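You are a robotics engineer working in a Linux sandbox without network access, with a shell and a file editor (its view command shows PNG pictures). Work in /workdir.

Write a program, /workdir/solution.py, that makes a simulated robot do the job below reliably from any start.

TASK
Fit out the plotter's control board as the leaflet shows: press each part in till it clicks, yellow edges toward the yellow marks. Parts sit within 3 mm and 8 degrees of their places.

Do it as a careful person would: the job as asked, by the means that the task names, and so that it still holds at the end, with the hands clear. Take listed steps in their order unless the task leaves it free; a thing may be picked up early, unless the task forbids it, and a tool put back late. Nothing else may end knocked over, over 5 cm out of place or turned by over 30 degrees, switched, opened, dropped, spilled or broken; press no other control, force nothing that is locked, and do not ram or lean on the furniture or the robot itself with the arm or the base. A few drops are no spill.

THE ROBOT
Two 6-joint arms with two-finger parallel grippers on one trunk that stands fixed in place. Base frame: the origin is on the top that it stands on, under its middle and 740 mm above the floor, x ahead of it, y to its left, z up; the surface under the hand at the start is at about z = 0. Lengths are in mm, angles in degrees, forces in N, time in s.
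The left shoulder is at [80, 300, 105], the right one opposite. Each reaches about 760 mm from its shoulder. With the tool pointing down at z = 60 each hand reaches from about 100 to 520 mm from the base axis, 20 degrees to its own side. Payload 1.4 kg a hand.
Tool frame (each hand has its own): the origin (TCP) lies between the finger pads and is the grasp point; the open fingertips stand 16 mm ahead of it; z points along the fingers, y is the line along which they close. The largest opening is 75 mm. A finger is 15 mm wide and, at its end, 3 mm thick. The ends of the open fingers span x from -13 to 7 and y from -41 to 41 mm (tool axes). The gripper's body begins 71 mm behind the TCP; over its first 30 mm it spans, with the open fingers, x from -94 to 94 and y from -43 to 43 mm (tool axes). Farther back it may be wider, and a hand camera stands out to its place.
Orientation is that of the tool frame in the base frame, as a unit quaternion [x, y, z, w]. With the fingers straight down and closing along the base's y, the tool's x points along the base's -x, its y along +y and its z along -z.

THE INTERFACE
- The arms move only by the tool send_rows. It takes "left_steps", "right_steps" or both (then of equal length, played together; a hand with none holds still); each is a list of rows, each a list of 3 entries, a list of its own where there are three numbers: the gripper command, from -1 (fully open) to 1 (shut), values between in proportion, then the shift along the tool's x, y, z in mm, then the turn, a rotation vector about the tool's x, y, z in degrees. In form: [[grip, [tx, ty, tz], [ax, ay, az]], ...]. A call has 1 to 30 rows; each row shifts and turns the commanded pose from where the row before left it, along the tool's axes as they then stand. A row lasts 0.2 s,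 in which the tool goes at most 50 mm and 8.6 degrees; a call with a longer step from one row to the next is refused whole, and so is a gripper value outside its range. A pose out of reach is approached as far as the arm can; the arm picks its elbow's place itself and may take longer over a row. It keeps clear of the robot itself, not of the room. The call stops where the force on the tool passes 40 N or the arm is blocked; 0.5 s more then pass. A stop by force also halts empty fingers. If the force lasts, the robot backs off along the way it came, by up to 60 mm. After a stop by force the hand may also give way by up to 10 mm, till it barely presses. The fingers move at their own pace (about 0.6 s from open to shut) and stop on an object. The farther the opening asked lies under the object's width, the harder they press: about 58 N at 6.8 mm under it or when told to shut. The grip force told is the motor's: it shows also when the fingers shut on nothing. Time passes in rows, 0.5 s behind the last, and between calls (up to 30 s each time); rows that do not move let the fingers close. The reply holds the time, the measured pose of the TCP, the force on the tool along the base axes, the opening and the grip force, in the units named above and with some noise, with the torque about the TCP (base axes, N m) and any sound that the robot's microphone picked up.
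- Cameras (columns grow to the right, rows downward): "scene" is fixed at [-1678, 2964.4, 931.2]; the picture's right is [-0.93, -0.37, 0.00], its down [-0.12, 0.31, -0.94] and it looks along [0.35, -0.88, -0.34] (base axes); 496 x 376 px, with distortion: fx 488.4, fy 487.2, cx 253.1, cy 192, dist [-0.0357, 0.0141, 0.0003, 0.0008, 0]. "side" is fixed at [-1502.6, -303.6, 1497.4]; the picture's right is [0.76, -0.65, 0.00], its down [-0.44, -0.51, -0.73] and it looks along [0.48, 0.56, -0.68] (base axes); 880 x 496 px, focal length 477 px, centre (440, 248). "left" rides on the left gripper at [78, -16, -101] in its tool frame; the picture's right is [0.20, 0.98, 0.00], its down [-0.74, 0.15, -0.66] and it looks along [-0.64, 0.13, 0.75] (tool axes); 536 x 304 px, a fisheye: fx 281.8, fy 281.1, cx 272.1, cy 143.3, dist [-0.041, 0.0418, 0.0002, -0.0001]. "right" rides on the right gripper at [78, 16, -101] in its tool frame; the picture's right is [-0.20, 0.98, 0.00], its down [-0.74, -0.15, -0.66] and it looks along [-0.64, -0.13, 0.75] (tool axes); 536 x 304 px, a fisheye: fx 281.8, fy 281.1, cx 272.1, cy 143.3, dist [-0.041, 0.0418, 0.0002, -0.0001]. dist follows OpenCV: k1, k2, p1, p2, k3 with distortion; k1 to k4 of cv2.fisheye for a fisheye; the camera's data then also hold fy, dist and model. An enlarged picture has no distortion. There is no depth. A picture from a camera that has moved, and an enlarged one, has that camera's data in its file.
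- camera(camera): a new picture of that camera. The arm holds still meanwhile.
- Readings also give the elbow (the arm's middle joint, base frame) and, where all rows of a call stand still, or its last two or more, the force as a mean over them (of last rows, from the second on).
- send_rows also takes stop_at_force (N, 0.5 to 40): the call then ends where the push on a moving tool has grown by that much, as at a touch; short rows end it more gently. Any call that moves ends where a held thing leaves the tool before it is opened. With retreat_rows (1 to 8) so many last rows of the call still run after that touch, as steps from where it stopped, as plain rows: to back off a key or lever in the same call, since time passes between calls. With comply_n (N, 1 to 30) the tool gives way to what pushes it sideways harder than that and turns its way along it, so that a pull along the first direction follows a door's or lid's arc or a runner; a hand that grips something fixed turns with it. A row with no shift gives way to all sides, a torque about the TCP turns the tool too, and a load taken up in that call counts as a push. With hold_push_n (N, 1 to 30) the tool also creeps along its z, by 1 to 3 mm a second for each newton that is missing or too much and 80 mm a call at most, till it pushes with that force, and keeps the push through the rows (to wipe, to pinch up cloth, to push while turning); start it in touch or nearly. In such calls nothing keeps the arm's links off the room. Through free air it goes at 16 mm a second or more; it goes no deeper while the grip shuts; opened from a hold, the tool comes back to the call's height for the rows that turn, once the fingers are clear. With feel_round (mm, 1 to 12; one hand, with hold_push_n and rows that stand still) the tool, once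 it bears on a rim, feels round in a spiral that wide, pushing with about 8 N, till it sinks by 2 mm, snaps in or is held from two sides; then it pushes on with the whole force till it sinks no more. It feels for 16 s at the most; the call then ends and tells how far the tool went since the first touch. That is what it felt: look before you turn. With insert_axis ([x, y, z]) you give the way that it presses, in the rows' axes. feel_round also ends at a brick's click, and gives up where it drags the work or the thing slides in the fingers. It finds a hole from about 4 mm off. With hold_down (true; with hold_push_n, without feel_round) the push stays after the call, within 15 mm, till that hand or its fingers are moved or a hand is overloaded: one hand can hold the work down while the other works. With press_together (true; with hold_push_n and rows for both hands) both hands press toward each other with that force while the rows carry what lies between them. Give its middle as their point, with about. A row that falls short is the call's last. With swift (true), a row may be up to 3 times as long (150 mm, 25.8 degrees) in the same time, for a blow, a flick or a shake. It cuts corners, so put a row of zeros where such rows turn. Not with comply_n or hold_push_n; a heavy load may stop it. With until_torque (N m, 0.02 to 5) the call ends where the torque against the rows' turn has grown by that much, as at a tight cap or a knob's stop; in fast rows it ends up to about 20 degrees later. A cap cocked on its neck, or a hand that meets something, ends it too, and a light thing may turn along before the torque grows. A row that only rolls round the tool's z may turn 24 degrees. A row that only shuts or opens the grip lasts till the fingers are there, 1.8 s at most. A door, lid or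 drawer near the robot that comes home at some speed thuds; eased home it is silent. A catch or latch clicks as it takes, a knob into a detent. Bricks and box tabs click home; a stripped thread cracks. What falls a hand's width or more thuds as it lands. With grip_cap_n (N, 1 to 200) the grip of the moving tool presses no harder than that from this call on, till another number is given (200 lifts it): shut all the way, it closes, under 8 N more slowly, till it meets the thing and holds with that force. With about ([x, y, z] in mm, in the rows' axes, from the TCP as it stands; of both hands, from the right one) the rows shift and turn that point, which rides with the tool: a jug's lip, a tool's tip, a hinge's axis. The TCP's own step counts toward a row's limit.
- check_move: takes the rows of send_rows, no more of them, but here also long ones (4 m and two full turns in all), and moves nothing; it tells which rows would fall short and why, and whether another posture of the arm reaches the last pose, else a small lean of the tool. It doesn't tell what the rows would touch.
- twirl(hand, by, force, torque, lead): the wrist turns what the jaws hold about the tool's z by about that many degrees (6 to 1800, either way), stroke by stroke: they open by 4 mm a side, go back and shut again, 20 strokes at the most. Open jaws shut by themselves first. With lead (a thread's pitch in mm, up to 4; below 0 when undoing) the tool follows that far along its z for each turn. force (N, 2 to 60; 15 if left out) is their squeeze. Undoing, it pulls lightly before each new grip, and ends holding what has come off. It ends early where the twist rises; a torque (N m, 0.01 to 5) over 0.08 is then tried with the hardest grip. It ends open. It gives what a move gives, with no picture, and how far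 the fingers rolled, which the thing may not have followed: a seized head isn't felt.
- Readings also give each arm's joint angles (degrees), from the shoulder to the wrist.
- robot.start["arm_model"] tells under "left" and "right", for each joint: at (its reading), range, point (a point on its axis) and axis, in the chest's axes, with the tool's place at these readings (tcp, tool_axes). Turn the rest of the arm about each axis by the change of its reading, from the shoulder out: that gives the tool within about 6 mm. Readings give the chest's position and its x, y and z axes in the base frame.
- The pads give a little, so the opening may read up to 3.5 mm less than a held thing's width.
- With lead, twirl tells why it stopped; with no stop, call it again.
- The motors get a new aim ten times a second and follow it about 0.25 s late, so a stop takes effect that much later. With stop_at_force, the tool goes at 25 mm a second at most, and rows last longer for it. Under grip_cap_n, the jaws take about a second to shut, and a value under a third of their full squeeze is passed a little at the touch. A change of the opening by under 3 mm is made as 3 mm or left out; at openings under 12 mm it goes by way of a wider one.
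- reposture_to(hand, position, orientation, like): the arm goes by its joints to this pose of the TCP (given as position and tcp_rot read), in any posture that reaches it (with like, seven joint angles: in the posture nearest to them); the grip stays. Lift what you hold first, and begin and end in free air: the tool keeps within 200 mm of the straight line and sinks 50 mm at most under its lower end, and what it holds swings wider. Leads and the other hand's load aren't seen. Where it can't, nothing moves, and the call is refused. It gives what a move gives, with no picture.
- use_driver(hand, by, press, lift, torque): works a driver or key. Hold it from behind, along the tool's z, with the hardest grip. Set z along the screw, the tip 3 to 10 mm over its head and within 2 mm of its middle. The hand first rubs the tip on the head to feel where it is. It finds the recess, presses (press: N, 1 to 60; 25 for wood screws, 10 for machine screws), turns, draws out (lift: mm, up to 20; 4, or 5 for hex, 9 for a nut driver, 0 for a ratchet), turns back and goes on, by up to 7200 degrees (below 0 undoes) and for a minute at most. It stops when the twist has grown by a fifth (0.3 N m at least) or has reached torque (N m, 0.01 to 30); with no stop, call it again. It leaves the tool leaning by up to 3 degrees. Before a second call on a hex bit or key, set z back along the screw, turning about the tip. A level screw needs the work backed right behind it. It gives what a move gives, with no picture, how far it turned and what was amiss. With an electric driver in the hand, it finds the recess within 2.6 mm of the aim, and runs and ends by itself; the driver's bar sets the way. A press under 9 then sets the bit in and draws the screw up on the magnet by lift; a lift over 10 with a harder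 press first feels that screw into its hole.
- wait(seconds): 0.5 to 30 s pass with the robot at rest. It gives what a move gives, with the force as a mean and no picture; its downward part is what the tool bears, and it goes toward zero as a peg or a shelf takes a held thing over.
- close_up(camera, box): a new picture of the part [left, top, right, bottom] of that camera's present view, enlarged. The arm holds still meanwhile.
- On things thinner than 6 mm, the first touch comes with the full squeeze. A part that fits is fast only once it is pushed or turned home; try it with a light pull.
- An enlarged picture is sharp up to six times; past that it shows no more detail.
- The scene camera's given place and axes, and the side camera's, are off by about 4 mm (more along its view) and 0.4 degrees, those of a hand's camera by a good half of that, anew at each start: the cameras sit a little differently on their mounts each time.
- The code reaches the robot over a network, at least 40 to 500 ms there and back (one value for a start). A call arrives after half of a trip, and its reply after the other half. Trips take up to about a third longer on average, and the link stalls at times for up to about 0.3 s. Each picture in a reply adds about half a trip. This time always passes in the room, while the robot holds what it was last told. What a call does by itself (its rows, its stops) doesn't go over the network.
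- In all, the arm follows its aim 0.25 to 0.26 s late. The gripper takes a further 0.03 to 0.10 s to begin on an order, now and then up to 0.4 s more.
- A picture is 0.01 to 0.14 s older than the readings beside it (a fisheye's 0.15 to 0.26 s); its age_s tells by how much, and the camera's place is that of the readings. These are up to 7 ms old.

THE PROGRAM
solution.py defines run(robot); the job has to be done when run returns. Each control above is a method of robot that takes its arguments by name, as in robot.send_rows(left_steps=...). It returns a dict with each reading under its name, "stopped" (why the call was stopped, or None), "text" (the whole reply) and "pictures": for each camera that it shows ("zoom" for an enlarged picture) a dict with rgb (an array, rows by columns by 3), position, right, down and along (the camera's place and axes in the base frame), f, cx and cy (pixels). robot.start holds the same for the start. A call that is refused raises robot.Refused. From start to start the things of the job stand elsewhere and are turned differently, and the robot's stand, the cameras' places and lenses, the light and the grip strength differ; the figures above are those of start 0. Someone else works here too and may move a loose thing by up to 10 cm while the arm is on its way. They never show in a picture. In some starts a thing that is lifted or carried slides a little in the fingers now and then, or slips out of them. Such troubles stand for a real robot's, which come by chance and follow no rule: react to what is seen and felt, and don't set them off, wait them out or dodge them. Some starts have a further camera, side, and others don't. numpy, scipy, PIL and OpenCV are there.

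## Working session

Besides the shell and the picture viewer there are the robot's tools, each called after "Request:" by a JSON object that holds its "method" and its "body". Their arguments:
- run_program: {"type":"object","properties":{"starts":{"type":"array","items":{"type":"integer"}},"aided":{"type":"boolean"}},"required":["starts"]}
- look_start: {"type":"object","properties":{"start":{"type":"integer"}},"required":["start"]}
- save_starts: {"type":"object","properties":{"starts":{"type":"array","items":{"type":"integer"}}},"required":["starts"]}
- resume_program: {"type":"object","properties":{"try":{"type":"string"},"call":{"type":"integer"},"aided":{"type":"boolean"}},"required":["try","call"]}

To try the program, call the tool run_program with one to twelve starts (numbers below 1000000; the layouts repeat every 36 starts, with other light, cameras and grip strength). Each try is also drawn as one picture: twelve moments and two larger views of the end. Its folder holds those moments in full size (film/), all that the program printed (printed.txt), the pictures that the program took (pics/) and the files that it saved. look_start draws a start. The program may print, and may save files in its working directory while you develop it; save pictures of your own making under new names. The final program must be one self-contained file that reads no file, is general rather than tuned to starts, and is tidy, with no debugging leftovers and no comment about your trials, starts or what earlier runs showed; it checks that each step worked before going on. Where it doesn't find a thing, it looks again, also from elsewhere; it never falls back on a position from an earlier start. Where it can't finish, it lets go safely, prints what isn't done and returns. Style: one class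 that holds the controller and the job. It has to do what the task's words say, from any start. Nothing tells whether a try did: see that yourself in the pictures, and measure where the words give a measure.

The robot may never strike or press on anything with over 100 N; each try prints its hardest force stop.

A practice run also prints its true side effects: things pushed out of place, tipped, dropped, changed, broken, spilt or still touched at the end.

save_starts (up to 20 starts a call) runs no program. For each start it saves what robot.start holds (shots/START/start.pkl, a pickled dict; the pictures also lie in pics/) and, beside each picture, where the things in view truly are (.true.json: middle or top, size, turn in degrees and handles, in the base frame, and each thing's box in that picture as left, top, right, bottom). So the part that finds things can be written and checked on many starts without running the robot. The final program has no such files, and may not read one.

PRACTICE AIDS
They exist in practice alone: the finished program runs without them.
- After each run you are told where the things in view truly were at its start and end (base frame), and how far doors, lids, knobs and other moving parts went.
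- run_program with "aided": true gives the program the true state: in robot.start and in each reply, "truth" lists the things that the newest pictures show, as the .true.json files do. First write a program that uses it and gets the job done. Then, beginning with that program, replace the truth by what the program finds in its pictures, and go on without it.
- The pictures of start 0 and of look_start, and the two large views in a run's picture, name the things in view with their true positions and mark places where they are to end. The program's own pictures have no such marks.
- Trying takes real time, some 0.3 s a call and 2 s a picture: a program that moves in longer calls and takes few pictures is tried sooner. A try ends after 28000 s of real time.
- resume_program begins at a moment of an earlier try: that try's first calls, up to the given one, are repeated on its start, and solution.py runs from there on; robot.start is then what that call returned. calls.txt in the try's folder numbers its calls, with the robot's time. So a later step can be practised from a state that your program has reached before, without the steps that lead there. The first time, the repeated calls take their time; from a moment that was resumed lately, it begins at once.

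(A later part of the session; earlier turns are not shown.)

Request:
{"method": "run_program", "body": {"starts": [3,13], "aided": true}}

```text
start 3: the program crashed; ended at 119 s after 75 calls; force stops 0; side effects: none; picture: runs/017_start3/film.png
truly, at the start (base frame, mm): controller module middle [293.0, 189.0, 9.0], turned 95.0 degrees; display module middle [349.0, -134.0, 8.0], turned -106.0 degrees; stepper driver module middle [344.0, 160.0, 11.0], turned 89.0 degrees; stepper driver module middle [437.0, 378.0, 13.0], turned 147.0 degrees; relay middle [398.0, -153.0, 8.0], turned 11.0 degrees; motor plug middle [413.0, -331.0, 7.0], turned 6.0 degrees; motor plug middle [307.0, -62.0, 21.0], turned 27.0 degrees; motor plug middle [462.0, -158.0, 7.0], turned 176.0 degrees; power plug middle [445.0, 37.0, 6.0], turned -70.0 degrees; menu knob middle [462.0, 129.0, 9.0], turned 111.0 degrees; parts holder middle [315.0, 300.0, 8.0], turned -90.0 degrees; parts holder middle [315.0, -240.0, 8.0], turned -90.0 degrees; leaflet middle [638.0, 63.0, 133.0], turned -95.0 degrees
truly, at the end (base frame, mm): controller module middle [293.0, 189.0, 9.0], turned 95.0 degrees; display module middle [349.0, -134.0, 8.0], turned -106.0 degrees; stepper driver module middle [344.0, 160.0, 11.0], turned 89.0 degrees; stepper driver module middle [230.0, 181.0, 13.0], turned -49.0 degrees; stepper driver module middle [437.0, 378.0, 13.0], turned 147.0 degrees; relay middle [398.0, -153.0, 8.0], turned 11.0 degrees; motor plug middle [413.0, -331.0, 7.0], turned 6.0 degrees; motor plug middle [307.0, -62.0, 21.0], turned 27.0 degrees; motor plug middle [462.0, -158.0, 7.0], turned 176.0 degrees; power plug middle [445.0, 37.0, 6.0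], turned -70.0 degrees; menu knob middle [462.0, 129.0, 9.0], turned 111.0 degrees; parts holder middle [315.0, 300.0, 8.0], turned -90.0 degrees; parts holder middle [315.0, -240.0, 8.0], turned -90.0 degrees; leaflet middle [638.0, 63.0, 133.0], turned -95.0 degrees
Traceback (most recent call last):
  File "solution.py", line 20, in run
    f.send(h,[c+a*(-1)**k*np.ones(6) for k,a in enumerate(np.linspace(1.5,0,9)) for _ in (0,1)]); rec(h,'dither',f.reading(h))
    ~~~~~~^^^^^^^^^^^^^^^^^^^^^^^^^^^^^^^^^^^^^^^^^^^^^^^^^^^^^^^^^^^^^^^^^^^^^^^^^^^^^^^^^^^^^^
  File "/workdir/dev/main.py", line 641, in send
    self.readings = self.robot.send_rows(**{hand + '_steps': rows}, **options)
                    ~~~~~~~~~~~~~~~~~~~~^^^^^^^^^^^^^^^^^^^^^^^^^^^^^^^^^^^^^^
  File "/workdir/dev/harness.py", line 11, in call
    r=getattr(s.robot,name)(**k); s.calls+=1
Refused: row 3 steps farther than a row can; nothing moved

start 13: the program crashed; ended at 70 s after 35 calls; force stops 0; side effects: none; picture: runs/017_start13/film.png
truly, at the start (base frame, mm): controller module middle [152.0, 469.0, 9.0], turned 110.0 degrees; stepper driver module middle [250.0, 468.0, 13.0], turned -90.0 degrees; stepper driver module middle [458.0, 242.0, 13.0], turned -106.0 degrees; relay middle [264.0, -259.0, 12.0], turned -175.0 degrees; motor plug middle [330.0, -31.0, 21.0], turned 21.0 degrees; menu knob middle [379.0, 186.0, 9.0], turned -148.0 degrees; parts holder middle [265.0, 350.0, 8.0], turned -90.0 degrees; parts holder middle [322.0, -175.0, 8.0], turned -85.0 degrees; leaflet middle [590.0, -18.0, 133.0], turned -95.0 degrees
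truly, at the end (base frame, mm): controller module middle [152.0, 469.0, 9.0], turned 110.0 degrees; display module middle [131.0, -64.0, 8.0], turned 23.0 degrees; stepper driver module middle [152.0, 80.0, 13.0], turned -52.0 degrees; stepper driver module middle [250.0, 468.0, 13.0], turned -90.0 degrees; stepper driver module middle [458.0, 242.0, 13.0], turned -106.0 degrees; purple fuse middle [116.0, 143.0, 2.0], turned -169.0 degrees; relay middle [264.0, -259.0, 12.0], turned -175.0 degrees; motor plug middle [110.0, -167.0, 7.0], turned 118.0 degrees; motor plug middle [330.0, -31.0, 21.0], turned 21.0 degrees; motor plug middle [250.0, -54.0, 8.0], turned -28.0 degrees; power plug middle [219.0, -42.0, 11.0], turned -137.0 degrees; menu knob middle [379.0, 186.0, 9.0], turned -148.0 degrees; parts holder middle [322.0, -175.0, 8.0], turned -85.0 degrees; parts holder middle [265.0, 350.0, 8.0], turned -90.0 degrees; leaflet middle [590.0, -18.0, 133.0], turned -95.0 degrees
Traceback (most recent call last):
  File "solution.py", line 20, in run
    f.send(h,[c+a*(-1)**k*np.ones(6) for k,a in enumerate(np.linspace(1.5,0,9)) for _ in (0,1)]); rec(h,'dither',f.reading(h))
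    ~~~~~~^^^^^^^^^^^^^^^^^^^^^^^^^^^^^^^^^^^^^^^^^^^^^^^^^^^^^^^^^^^^^^^^^^^^^^^^^^^^^^^^^^^^^^
  File "/workdir/dev/main.py", line 641, in send
    self.readings = self.robot.send_rows(**{hand + '_steps': rows}, **options)
                    ~~~~~~~~~~~~~~~~~~~~^^^^^^^^^^^^^^^^^^^^^^^^^^^^^^^^^^^^^^
  File "/workdir/dev/harness.py", line 11, in call
    r=getattr(s.robot,name)(**k); s.calls+=1
Refused: row 3 steps farther than a row can; nothing moved
```

```bash
cd /workdir && ls src dev runs | head -120 && wc -l src/*.py
```

```text
dev:
__pycache__
an1.py
board.pkl
board2.pkl
byname.py
calib.py
dv.py
ex.py
fit_controller.pkl
fit_display.pkl
fit_fuse.pkl
fit_knob.pkl
fit_motor.pkl
fit_power.pkl
fit_relay.pkl
fit_stepper.pkl
fitboard.py
fitboard2.py
fitparts.py
harness.py
kin.py
main.py
mounts.pkl
parts0.py
rect.py
search0.py
show.py
survey_sel.py
sv.py
t1.py
t2.py
t3.py
t4.py
vis0.py

runs:
002_start1
003_start0
004_start0
005_start0
006_start0
007_start1
007_start2
007_start4
007_start5
008_start1
008_start4
008_start5
009_start1
010_start1
010_start3
010_start8
011_start3
011_start8
012_start3
013_start1
014_start1
015_start0
015_start1
015_start10
015_start2
015_start3
015_start4
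015_start5
015_start6
015_start7
015_start9
016_start11
016_start12
016_start13
016_start14
016_start15
016_start16
016_start17
016_start18
017_start13
017_start3

src:
a_geom.py
b_shape.py
build.py
c_view.py
d_seeing.py
e_things.py
looks.txt
m_arm.py
  224 src/a_geom.py
  100 src/b_shape.py
    5 src/build.py
   37 src/c_view.py
  149 src/d_seeing.py
   54 src/e_things.py
  228 src/m_arm.py
  797 total
```

```bash
cd /workdir && cat src/a_geom.py src/b_shape.py src/c_view.py
```

```text
"""Fits the loose parts into the plotter's control board with two arms and their hand cameras.

Lengths are in mm and angles in degrees. Poses are 4 x 4 matrices.
"""
import itertools
from functools import lru_cache
from types import SimpleNamespace as Record

import cv2
import numpy as np
from scipy.optimize import least_squares
from scipy.spatial import ConvexHull
from scipy.spatial.transform import Rotation

# ---------------------------------------------------------------- poses

X, Y, Z = np.eye(3)


def norm(v):
    return np.linalg.norm(v, axis=-1)


def unit(v):
    return v / (norm(v)[..., None] + 1e-12)


def pose(rotation=np.eye(3), position=(0, 0, 0)):
    rotation, position = np.asarray(rotation, float), np.asarray(position, float)
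    T = np.zeros(np.broadcast_shapes(rotation.shape[:-2], position.shape[:-1]) + (4, 4))
    T[..., :3, :3], T[..., :3, 3], T[..., 3, 3] = rotation, position, 1
    return T


def shift(*position):
    return pose(position=position[0] if len(position) == 1 else position)


def turn(axis, angle):
    """Rotation about coordinate axis 0, 1 or 2."""
    a = np.radians(angle)
    i, j = (axis + 1) % 3, (axis + 2) % 3
    T = np.zeros(np.shape(a) + (4, 4))
    T[..., axis, axis] = T[..., 3, 3] = 1
    T[..., i, i] = T[..., j, j] = np.cos(a)
    T[..., j, i], T[..., i, j] = np.sin(a), -np.sin(a)
    return T


def spin(vector):
    return pose(Rotation.from_rotvec(vector, degrees=True).as_matrix())


def twist(T):
    return Rotation.from_matrix(T[..., :3, :3]).as_rotvec(degrees=True)


def inv(T):
    R = np.swapaxes(T[..., :3, :3], -1, -2)
    return pose(R, -(R @ T[..., :3, 3:])[..., 0])


def carry(T, points):
    """Points of a frame, seen from the frame that it stands in."""
    if np.ndim(points) == 1:
        return T[..., :3, :3] @ points + T[..., :3, 3]
    return points @ np.swapaxes(T[..., :3, :3], -1, -2) + T[..., None, :3, 3]


def nudge(T, step, about):
    """T shifted by step[:3] and turned by step[3:] about one of its own points."""
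    centre = carry(T, about)
    return shift(centre + step[:3]) @ spin(step[3:]) @ shift(-centre) @ T


def difference(T, U, about=np.zeros(3)):
    """The step that nudges U to T."""
    return np.concatenate([carry(T, about) - carry(U, about), twist(T @ inv(U))], -1)


def facing(direction):
    """A rotation whose z axis lies along direction."""
    z = unit(np.asarray(direction, float))
    x = unit(np.cross(Y if abs(z[1]) < .99 else X, z))
    return pose(np.array([x, np.cross(z, x), z]).T)


def directions(count):
    k = np.arange(count) + .5
    z, a = 1 - 2 * k / count, k * np.pi * (3 - 5 ** .5)
    return np.c_[np.sqrt(1 - z * z) * np.cos(a), np.sqrt(1 - z * z) * np.sin(a), z]


def grid(*axes):
    return np.stack(np.meshgrid(*axes, indexing='ij'), -1).reshape(-1, len(axes))


# ---------------------------------------------------------------- convex solids

FACES = 12


def solid(corners):
    """The outward planes of the convex hull of some corners."""
    planes = np.unique(ConvexHull(corners).equations.round(5), axis=0)
    return np.resize(planes, (FACES, 4))


def cuboid(low, high):
    return np.resize(np.r_[np.c_[np.eye(3), -np.array(high)], np.c_[-np.eye(3), low]], (FACES, 4))


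def placed(T, solids):
    return solids @ inv(T)


def gap(points, solids):
    """Distance of each point from the nearest solid; never too large, and negative inside."""
    flat = np.reshape(points, (-1, 3)).astype('f4')
    nearest = np.full(len(flat), 999, 'f4')
    for planes in np.asarray(solids, 'f4'):
        np.minimum(nearest, (planes[:, :3] @ flat.T + planes[:, 3:]).max(0), out=nearest)
    return nearest.reshape(np.shape(points)[:-1])


def hidden(eye, points, solids, margin=0.):
    """Which points have a solid between them and the eye."""
    behind = np.zeros(len(points), bool)
    for planes in solids:
        start, rate = planes[:, :3] @ eye + planes[:, 3] - margin, planes[:, :3] @ (points - eye).T + 1e-9
        t = -start[:, None] / rate
        enter, leave = np.where(rate < 0, t, 0).max(0), np.where(rate > 0, t, 1).min(0)
        behind |= np.maximum(enter, 0) < np.minimum(leave, 1)
    return behind


# ---------------------------------------------------------------- the robot

SIDE = {'left': 1, 'right': -1}
OTHER = {'left': 'right', 'right': 'left'}
LOW = np.array([-148., -88, 2, -88, 2, -118])
HIGH = np.array([173., 118, 175, 88, 178, 118])
FLANGE = pose([[0, 0, 1], [0, 1, 0], [-1, 0, 0]], (166.3, 0, -44))
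OPEN = 75.
TIP = 15.6


def links(hand, joints):
    """Frames of the upper arm, forearm, wrist and tool."""
    s, q = SIDE[hand], np.moveaxis(np.asarray(joints, float), -1, 0)
    upper = shift(60, 300 * s, 105) @ turn(2, -s * q[0]) @ shift(20, 0, 0) @ turn(1, q[1])
    fore = upper @ shift(0, 0, 264) @ turn(1, q[2] - 90)
    wrist = fore @ shift(245, 0, 60) @ turn(1, q[3])
    tool = wrist @ shift(74, 0, 0) @ turn(2, s * (q[4] - 90)) @ turn(0, -s * q[5]) @ FLANGE
    return upper, fore, wrist, tool


def forward(hand, joints):
    return links(hand, joints)[3]


def backward(hand, T):
    """Joint angles for tool poses; NaN where the arm is too short."""
    s, flange = SIDE[hand], T @ inv(FLANGE)
    x, y, z = np.moveaxis(flange[..., :3, 3] - (60, 300 * s, 105), -1, 0)
    heading = np.degrees(np.arctan2(y, x))
    M = turn(2, -heading) @ flange
    yaw = np.degrees(np.arcsin(np.clip(M[..., 1, 0], -1, 1)))
    pitch = np.arctan2(-M[..., 2, 0], M[..., 0, 0])
    pitch += 2 * np.pi * (pitch < -1.75)
    roll = np.degrees(np.arctan2(-M[..., 1, 2], M[..., 1, 1]))
    r, z = np.hypot(x, y) - 20 - 74 * np.cos(pitch), z + 74 * np.sin(pitch)
    cosine = (264 ** 2 + r * r + z * z - 245 ** 2 - 60 ** 2) / (2 * 264 * np.hypot(r, z))
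    lean = np.arctan2(r, z) - np.arccos(np.where(np.abs(cosine) > 1, np.nan, cosine))
    fore = np.arctan2(264 * np.cos(lean) - z, r - 264 * np.sin(lean)) + np.arctan2(60, 245)
    lean, fore, pitch = np.degrees([lean, fore, pitch])
    return np.stack([-s * heading, lean, fore - lean + 90, pitch - fore, 90 + s * yaw, -s * roll], -1)


def jacobian(hand, joints):
    """Tool shift and turn for one degree of each joint."""
    return difference(forward(hand, joints + .01 * np.eye(6)), forward(hand, joints)).T / .01


FINGER = [(15.6, -5, 2.9), (-12, -27.5, 7.8), (-31, -52, 15.8), (-56, -96, 27), (-66, -96, 27)]


def finger_corners(width, sections):
    """Corners of a finger between sections given as z, rear x and thickness."""
    return np.array([(x, width / 2 + y, z) for z, rear, thick in sections for x in (6.8, rear) for y in (0, thick)])


@lru_cache(None)
def gripper_solids(hand, width):
    fingers = [solid(finger_corners(width, FINGER[k:k + 2]) * (1, s, 1)) for k in range(4) for s in (1, -1)]
    y = -18 * SIDE[hand]
    body = [cuboid((-96, -43, -92), (13, 43, -64)), cuboid((-96, -31, -170), (-13, 31, -92)),
            cuboid((-13, y - 12, -132), (80, y + 12, -110)), cuboid((72, y - 20, -138), (112, y + 20, -96))]
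    return np.array(fingers + body)


@lru_cache(None)
def finger_points(width):
    """Points on both fingers, closest together at their ends."""
    z = np.r_[TIP:4:-2, 4:-16:-4, -16:-67:-10]
    rear, thick = (np.interp(-z, [-f[0] for f in FINGER], [f[k] for f in FINGER]) for k in (1, 2))
    points = np.array([(x, width / 2 + y, z[i]) for i in range(len(z))
                       for x in np.linspace(6.8, rear[i], 6) for y in (0, thick[i])])
    return np.r_[points, points * (1, -1, 1)]


@lru_cache(None)
def body_points(hand):
    y = -18 * SIDE[hand]
    return np.r_[grid(np.linspace(-96, 13, 5), (-43, 0, 43), (-64, -92)), grid((-96, -13), (-31, 31), (-115, -150)),
                 grid((20, 50), (y,), (-120,)), grid((72, 112), (y - 20, y + 20), (-96, -138))]


def arm_points(hand, joints):
    """Points along the middle of the arm's links."""
    upper, fore, wrist, tool = links(hand, joints)
    along = np.linspace(0, 1, 6)[:, None]
    return np.concatenate([carry(upper, along * (0, 0, 264)), carry(fore, along * (205, 0, 0) + (40, 0, 60)),
                           carry(wrist, along[::5] * (74, 0, 0)), carry(tool, np.array([(-44., 0, -125)]))], -2)
# ---------------------------------------------------------------- shapes made of blocks

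# Looks of each material after white balance on the bench top: how common it is, the mean of
# (log brightness, red minus blue, green excess) and the six entries of the spread's Cholesky factor.
LOOKS = {
#LOOKS
}
MATERIALS = [*LOOKS, 'metal', 'pins', 'none']
M = Record(**{name: index for index, name in enumerate(MATERIALS)})


def span(middle, size):
    return middle - size / 2, middle + size / 2


def block(material, x, y, z, bevel=0., axis=-1):
    """A box, or a cylinder along the given axis; an extent is two ends or a centred size."""
    return MATERIALS.index(material), [span(0, e) if np.isscalar(e) else e for e in (x, y, z)], bevel, axis


CREASE, FLAT, CURVED = range(3)


def block_edges(low, high, bevel, axis, step):
    """Samples of a block's edges: point, tangent, the two faces' normals, rounding and sort."""
    middle, half, axes = (low + high) / 2, (high - low) / 2 - bevel, np.eye(3)
    flat = half.min() + bevel < .03

    def spaced(length):
        count = int(max(length, 0) / step + .5)
        return (np.arange(count) + .5) / max(count, 1) * 2 - 1

    if axis >= 0:
        along, u, v, radius = axes[axis], axes[axis - 1], axes[axis - 2], half[axis - 1]
        for a in np.pi * spaced(2 * np.pi * radius):
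            out = np.cos(a) * u + np.sin(a) * v
            for s in (1,) if flat else (1, -1):
                yield middle + radius * out + s * half * along, np.cross(along, out), s * along, out, bevel, int(flat)
        for a, s in itertools.product(spaced(2 * half[axis]), (1, -1)):
            yield middle + a * half * along, s * along, u, v, radius + bevel, CURVED
        return
    for k, s, t in itertools.product(range(3), (1, -1), (1, -1)):
        if not (flat and (s if half[k - 1] < half[k - 2] else t) < 0):
            u, v = s * axes[k - 1], t * axes[k - 2]
            for a in spaced(2 * half[k] - .6):
                yield middle + half * (u + v) + a * (half[k] - .3) * axes[k], axes[k], u, v, bevel, int(flat)


def make_shape(blocks, step):
    material, extent, bevel, axis = map(np.array, zip(*blocks))
    low, high = extent[..., 0].astype(float), extent[..., 1].astype(float)
    samples = [(*edge, k) for k in range(len(blocks)) if material[k] != M.pins
               for edge in block_edges(low[k], high[k], bevel[k], axis[k], step)]
    edges = Record(**dict(zip(('point', 'tangent', 'u', 'v', 'rounding', 'sort', 'block'), map(np.array, zip(*samples)))))
    bulky = (high - low).min(1) > .6
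    centre = (low.min(0) + high.max(0)) / 2
    return Record(material=np.append(material, M.none), low=low, high=high, axis=axis, edges=edges, centre=centre,
                  radius=norm(high.max(0) - centre), solids=np.array([*map(cuboid, low[bulky], high[bulky])]),
                  corners=np.concatenate([grid(*e) for e in extent[bulky]]))


def cast(shape, eye, rays, skip=None):
    """For each ray: how far along it the shape is met, which block (-1 for none) and which face."""
    rays = np.where(np.abs(rays) < 1e-6, 1e-6, rays).astype('f4')
    low, high = (shape.low - eye).astype('f4'), (shape.high - eye).astype('f4')
    a, b = low.T[:, None] / rays.T[..., None], high.T[:, None] / rays.T[..., None]
    enter, leave = np.minimum(a, b), np.maximum(a, b)
    for k in np.nonzero(shape.axis >= 0)[0]:
        across = [shape.axis[k] - 1, shape.axis[k] - 2]
        (x, y), (dx, dy), radius = (low + high)[k, across] / 2, rays[:, across].T, (high - low)[k, across[0]] / 2
        square = dx * dx + dy * dy
        middle, depth = (dx * x + dy * y) / square, radius ** 2 / square - ((dx * y - dy * x) / square) ** 2
        depth = np.sign(depth) * np.sqrt(np.abs(depth))
        enter[across, :, k], leave[across, :, k] = middle - depth, middle + depth
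    near, each = enter.max(0), np.arange(len(rays))
    near[(near > leave.min(0)) | (near < 0)] = np.inf
    if skip is not None:
        near[each, skip] = np.inf
    first = near.argmin(1)
    return near[each, first], np.where(np.isfinite(near[each, first]), first, -1), enter[:, each, first].argmax(0)


def outline(shape, eye, wanted=None):
    """The edge samples that show from an eye in the shape's frame, with the materials on both sides."""
    e = shape.edges
    toward = unit(eye - e.point)
    a, b = (e.u * toward).sum(1) > 0, (e.v * toward).sum(1) > 0
    out = np.cross(e.tangent, toward)
    shows = (a | b | (e.sort != CREASE)) & (norm(out) > .15)
    out = unit(out) * np.where(e.sort == CURVED, 1, np.sign((out * (e.u + e.v)).sum(1)))[:, None]
    point = e.point + e.rounding[:, None] * np.where((a & b & (e.sort == CREASE))[:, None], (e.u + e.v) * .5 ** .5, out)
    i = np.nonzero(shows if wanted is None else shows & wanted(point))[0]
    i = i[cast(shape, eye, point[i] - eye, e.block[i])[0] > 1 - .25 / norm(point[i] - eye)]
    beyond = .35 + .42 * (e.rounding * (e.sort != CURVED))[i, None]
    _, inner, inner_face = cast(shape, eye, point[i] - eye - .35 * out[i])
    _, outer, outer_face = cast(shape, eye, point[i] - eye + beyond * out[i])
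    inner, outer = shape.material[inner], shape.material[outer]
    keep = ((inner != outer) | (inner_face != outer_face)) & (inner != M.pins) & (outer != M.pins)
    i = i[keep]
    return Record(index=i, point=point[i], tangent=e.tangent[i], out=out[i], inner=inner[keep], outer=outer[keep])
# ---------------------------------------------------------------- pictures

WIDTH, HEIGHT = 536, 304


def camera_pose(picture):
    axes = np.array([picture['right'], picture['down'], picture['along']]).T
    return pose(Rotation.from_matrix(axes).as_matrix(), picture['position'])


def lens_of(picture):
    return Record(focal=np.array([picture['f'], picture.get('fy', picture['f'])]), bend=picture.get('dist'),
                  centre=np.array([picture['cx'], picture['cy']]) - .5, size=np.array(picture['rgb'].shape[1::-1]))


def pixels(lens, points):
    """Where points given in the camera's frame fall in the picture."""
    if lens.bend is None:
        return lens.focal * points[..., :2] / np.maximum(points[..., 2:], 1) + lens.centre
    out = norm(points[..., :2]) + 1e-9
    angle = np.arctan2(out, points[..., 2])
    bent = angle * (1 + angle ** 2 * np.polyval(lens.bend[::-1], angle ** 2))
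    return lens.focal * (bent / out)[..., None] * points[..., :2] + lens.centre


def project(view, points):
    return pixels(view.lens, carry(inv(view.eye), points))


def within(lens, uv, border=0):
    return ((uv >= border) & (uv <= lens.size - 1 - border)).all(-1)


def sample(image, uv):
    """The picture's values at pixels given as rows by columns by 2."""
    uv = uv.astype('f4')
    return cv2.remap(image, uv[..., 0], uv[..., 1], cv2.INTER_LINEAR, borderMode=cv2.BORDER_REPLICATE)
```

```bash
cd /workdir && cat src/d_seeing.py src/e_things.py src/looks.txt src/build.py
```

```text
# ---------------------------------------------------------------- colours and edges

BENCH = np.array([100., 132, 156])


def bench_colour(pictures):
    """The usual colour of the blue bench top in some pictures of one camera."""
    rgb = np.concatenate([picture[::3, ::3].reshape(-1, 3) for picture in pictures]).astype(float)
    red, green, blue = rgb.T
    return np.median(rgb[(blue > 1.25 * red) & (green > 1.1 * red) & (blue > green) & (green > 70)], 0)


def tones(rgb):
    red, green, blue = np.moveaxis(rgb + 8, -1, 0)
    total = red + green + blue
    return np.stack([np.log(total / 3), (red - blue) / total, (2 * green - red - blue) / total], -1)


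@lru_cache(None)
def colour_table():
    """For each colour and material, how far the colour speaks for that material (-1 to 1)."""
    tone = tones(grid(*[(np.arange(64) + .5) ** 2 / 64 ** 2 * 290] * 3))
    density = []
    for look in LOOKS.values():
        spread = np.zeros((3, 3))
        spread[np.tril_indices(3)] = look[4:]
        distance = (((tone - look[1:4]) @ np.linalg.inv(spread).T) ** 2).sum(1)
        density.append((1 + distance / 12) ** -7.5 / np.diag(spread).prod())
    density, common = np.array(density, 'f4').T, np.array([look[0] for look in LOOKS.values()], 'f4')
    others = (density @ common)[:, None] - density * common + .5
    return np.c_[(density - others) / (density + others), np.zeros((len(tone), 3), 'f4')].T.copy()


def evidence(view, material, blur=0.):
    """A map of how far each pixel speaks for a material."""
    if 'colour' not in view.cache:
        level = np.minimum(np.sqrt(cv2.GaussianBlur(view.rgb * view.gain.astype('f4'), (0, 0), .7) / 290) * 64, 63).astype(int)
        view.cache['colour'] = level @ (4096, 64, 1)
    if (material, blur) not in view.cache:
        sharp = colour_table()[material][view.cache['colour']]
        view.cache[material, blur] = cv2.GaussianBlur(sharp, (0, 0), blur) if blur else sharp
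    return view.cache[material, blur]


def contrast(view, blur):
    """The picture in channels whose steps count alike as edges."""
    if blur not in view.cache:
        mix = np.float32([[.4, .5, .1], [1.4, -1.4, 0], [.7, .7, -1.4]])
        view.cache[blur] = cv2.GaussianBlur(np.sqrt(view.rgb.astype('f4') + 6) @ mix.T, (0, 0), blur)
    return view.cache[blur]


def shows(view, points, border=3, margin=.7):
    """Which points lie in the picture with nothing of the robot or other known things before them."""
    local = carry(inv(view.eye), points)
    seen = (local[:, 2] > 20) & within(view.lens, pixels(view.lens, local), border)
    seen[seen] = ~hidden(view.eye[:3, 3], points[seen], view.blockers, margin)
    return seen


def find_edges(view, points, tangents, reach):
    """For points on expected edges: the offset in pixels to the nearest clear edge, its weight,
    and how the offset changes as the point moves."""
    uv = project(view, points)
    along = unit(project(view, points + .1 * tangents) - uv)
    normal, step = along[:, ::-1] * (-1, 1), max(.7, reach / 8)
    offsets = np.arange(-14, 15) * step
    line, image = uv[:, None] + offsets[:, None] * normal[:, None], contrast(view, 1. if step < 1.5 else 2.)
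    profile = sum(sample(image, line + s * (2 * step + 1) * along[:, None]) for s in (-1, 0, 1)) / 3
    slope = norm(profile[:, 2:] - profile[:, :-2]) / (2 * step) ** .5
    before, here, after = slope[:, :-2], slope[:, 1:-1], slope[:, 2:]
    offsets = offsets[2:-2] + step * np.clip((after - before) / (4 * here - 2 * after - 2 * before + 1e-6), -.5, .5)
    strength = ((here >= before) & (here > after)) * here ** 2 / (here ** 2 + .35 ** 2)
    best = np.arange(len(uv)), (strength * np.exp(-.5 * (offsets / reach) ** 2)).argmax(1)
    rate = ((project(view, points[:, None] + .1 * np.eye(3)) - uv[:, None]) * normal[:, None]).sum(2) / .1
    return offsets[best], strength[best], rate


def seen_outline(shape, T, view):
    if hasattr(shape, 'lines'):
        return shape.lines
    return outline(shape, carry(inv(T), view.eye[:3, 3]), lambda points: shows(view, carry(T, points)))


def belief(T, shift_error, turn_error):
    """A pose with the inverse covariance of its error, as a nudge about the shape's centre."""
    return Record(T=T, weight=np.diag(np.r_[np.ones(3) * shift_error, np.ones(3) * turn_error] ** -2.), fit=0., count=0)


def loosened(known, shift_error, turn_error):
    spread = np.linalg.inv(known.weight) + np.linalg.inv(belief(known.T, shift_error, turn_error).weight)
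    return Record(**{**vars(known), 'weight': np.linalg.inv(spread)})


def refine(shape, views, prior, start=None, reaches=(16, 10, 6, 4, 3, 2)):
    """Fits a shape's pose to the edges in some views. The result's fit is the share of edges that were found."""
    T = prior.T if start is None else start
    for reach in reaches:
        rows = []
        for view in views:
            lines = seen_outline(shape, T, view)
            if len(lines.index) > 5:
                points = carry(T, lines.point)
                offset, strength, rate = find_edges(view, points, lines.tangent @ T[:3, :3].T, reach)
                turning = np.radians(np.cross(points - carry(T, shape.centre), rate))
                rows.append(np.c_[offset, strength, np.where(lines.inner == lines.outer, .4, 1), rate, turning])
        if not rows:
            return Record(T=T, weight=prior.weight, fit=0., count=0)
        rows = np.concatenate(rows)
        (offset, strength, trust), J = rows[:, :3].T, rows[:, 3:]
        drift, step = difference(prior.T, T, shape.centre), np.zeros(6)
        for _ in range(5):
            w = strength * trust / (1 + ((offset - J @ step) / (.4 * reach)) ** 2) ** 2 / reach ** 2
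            weight = (J.T * w) @ J + prior.weight
            step = np.linalg.solve(weight, (J.T * w) @ offset + prior.weight @ drift)
        T = nudge(T, step, shape.centre)
    fit = np.average(strength * np.exp(-.5 * ((offset - J @ step) / 1.5) ** 2), weights=trust)
    return Record(T=T, weight=weight, fit=float(fit), count=len(offset))


def swarm(points, materials, signs, views, T, spreads, random, about=np.zeros(3), size=1500, rounds=7):
    """Searches round T for the pose at which tinted points fall on their colours."""
    mean, spread, best = np.zeros(6), np.diag(np.square(spreads)), None
    for _ in range(rounds):
        steps = mean + random.normal(size=(size, 6)) @ np.linalg.cholesky(spread + 1e-6 * np.eye(6)).T
        poses = pose(position=carry(T, about) + steps[:, :3]) @ spin(steps[:, 3:]) @ pose(T[:3, :3]) @ shift(-about)
        score = np.zeros(size)
        for view in views:
            uv = pixels(view.lens, carry(inv(view.eye) @ poses, points).astype('f4'))
            inside = within(view.lens, uv)
            for material in np.unique(materials):
                pick = materials == material
                score += (sample(masked(view, material), uv[:, pick]) * inside[:, pick]) @ signs[pick]
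        elite = steps[np.argsort(-score)[:size // 30]]
        if best is None or score.max() > best[0]:
            best = score.max(), poses[score.argmax()]
        mean, spread = elite[:10].mean(0), 1.2 * np.cov(elite.T)
    return best[1], best[0] / np.abs(signs).sum()


def masked(view, material):
    """The evidence for a material, with none where the robot's own hand fills the picture."""
    if 'clear' not in view.cache:
        view.cache['clear'] = np.ones(view.rgb.shape[:2], 'f4')
        for a, s in itertools.product(range(len(FINGER) - 1), (1, -1)):
            corners = finger_corners(view.width, FINGER[a:a + 2]) * (1, s, 1)
            hull = cv2.convexHull(project(view, carry(view.tool, corners)).clip(-5000, 5000).astype('i4'))
            cv2.fillConvexPoly(view.cache['clear'], hull, 0)
    return evidence(view, material, 1.5) * view.cache['clear']
# ---------------------------------------------------------------- the things of the job

BOARD_TOP = 10.6
SOCKET_TOP = 9.3


def socket(material, x, y, width, depth, slots, marked=True):
    blocks = [block(material, span(x, width), span(y, depth), (0, SOCKET_TOP))]
    blocks += [block('metal', span(x + a, w), span(y + b, d), span(SOCKET_TOP, .02)) for a, b, w, d in slots]
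    if marked:
        blocks.append(block('yellow', span(x, width + .4), span(y - depth / 2 - 3.4, 5.3), (0, .01)))
    return blocks


@lru_cache(None)
def board_shape():
    """The board's frame has y away from the yellow marks and z = 0 on its top."""
    blocks = [block('pcb', 225, 150, (-1.6, 0))]
    for x in (-80, -35, 10):
        blocks += socket('green', x, 52, 24.3, 11.2, [(0, 0, 20.4, 7.2)])
        blocks += socket('black', x, 6, 18, 23.15, [(s * 6.35, 0, 1.56, 19.2) for s in (1, -1)])
    blocks += socket('orange', 66, 52, 14.9, 11.2, [(0, 0, 10.8, 7.2)])
    blocks += socket('black', -66, -42, 41, 20.6, [(0, s * 7.62, 37.1, 1.56) for s in (1, -1)])
    blocks += socket('black', 12, -42, 23.2, 30.3, [(0, s * 12.5, 19.3, 1.56) for s in (1, -1)])
    blocks += socket('black', 50, 6, 18.6, 5.1, [(s * 4.6, 0, 5.7, 1.3) for s in (1, -1)], False)
    blocks += socket('black', 90, 6, 10.4, 18.1, [(0, s * 6.5, 6.5, 1.3) for s in (1, -1)])
    blocks += [block('metal', span(80, 14), span(-42, 14), (0, 7.7), .4),
               block('metal', span(80, 5.8), span(-42, 5.8), (7.7, 18.9), 0, 2)]
    return make_shape(blocks, 2.)


def top_tints(shape, main):
    """Points for a search by colour: on a flat thing's top, round it, and on its coloured blocks."""
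    low, high = shape.low[0], shape.high[0]
    xs, ys, z = np.linspace(low[0] + 4, high[0] - 4, 9), np.linspace(low[1] + 4, high[1] - 4, 7), high[2:]
    inside = grid(xs, ys, z)
    inside = inside[shape.material[cast(shape, 5000 * Z, inside - 5000 * Z)[1]] == main]
    ring = np.r_[grid(xs, (low[1] - 6, high[1] + 6), z), grid((low[0] - 6, high[0] + 6), ys, z)]
    marked = np.isin(shape.material[:-1], (M.yellow, M.black, M.orange))
    marks = np.c_[(shape.low + shape.high)[marked, :2] / 2, shape.high[marked, 2]]
    return (np.r_[inside, ring, marks], np.r_[[main] * (len(inside) + len(ring)), shape.material[:-1][marked]],
            np.repeat([1, -1, 1.5], [len(inside), len(ring), len(marks)]))


def finger_outline(width, camera):
    """The edges of both open fingertips that stand out for the hand's own camera."""
    ends = np.array([((6.6, 3.37, 12.8), (6.6, 7.77, -12)), ((6.6, 7.77, -12), (6.6, 13.5, -25.7)),
                     ((6.6, 0, 14.8), (6.6, 1, 14.8)), ((6.6, 1.5, 15.56), (6.6, 2.2, 15.56)),
                     ((6.6, 0, 14.8), (-4.9, 0, 14.8)), ((-4.9, 0, 14.8), (-26.2, 0, -11.2))])
    a, b = np.repeat(ends + (0, width / 2, 0), 8, 0).swapaxes(0, 1)
    point, tangent = a + (b - a) * np.tile(np.linspace(.15, .85, 8), len(ends))[:, None], unit(b - a)
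    index = np.arange(2 * len(point))
    return Record(centre=camera, lines=Record(index=index, point=np.r_[point, point * (1, -1, 1)],
                                              tangent=np.r_[tangent, tangent * (1, -1, 1)], inner=index, outer=index + 1))
    'table': (.4, 4.9, -.135, .02, .2, 0, .025, 0, 0, .015),
    'pink': (.08, 5.15, .14, -.14, .2, 0, .05, 0, 0, .04),
    'pcb': (.1, 4.2, 0, .35, .35, 0, .06, 0, 0, .15),
    'yellow': (.03, 4.9, .42, .2, .3, 0, .08, 0, 0, .08),
    'white': (.05, 5.35, .045, .02, .2, 0, .03, 0, 0, .02),
    'grey': (.05, 4.6, .02, .01, .25, 0, .04, 0, 0, .02),
    'black': (.1, 3.8, .01, 0, .35, 0, .05, 0, 0, .03),
    'green': (.03, 4.6, -.03, .55, .3, 0, .05, 0, 0, .12),
    'orange': (.02, 4.7, .52, -.1, .3, 0, .08, 0, 0, .06),
    'red': (.02, 4.5, .38, -.36, .3, 0, .1, 0, -.08, .04),
    'purple': (.02, 4.9, -.08, -.35, .3, 0, .04, 0, 0, .12),
    'blue': (.02, 4.4, -.3, -.12, .3, 0, .08, 0, 0, .05),
import glob,sys
src=''.join(open(f).read().rstrip('\n')+'\n\n\n' for f in sorted(glob.glob('/workdir/src/[a-z]_*.py'))).rstrip('\n')+'\n'
src=src.replace('#LOOKS\n',open('/workdir/src/looks.txt').read())
open('/workdir/dev/main.py','w').write(src)
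if len(sys.argv)>1: open('/workdir/solution.py','w').write(src)
```

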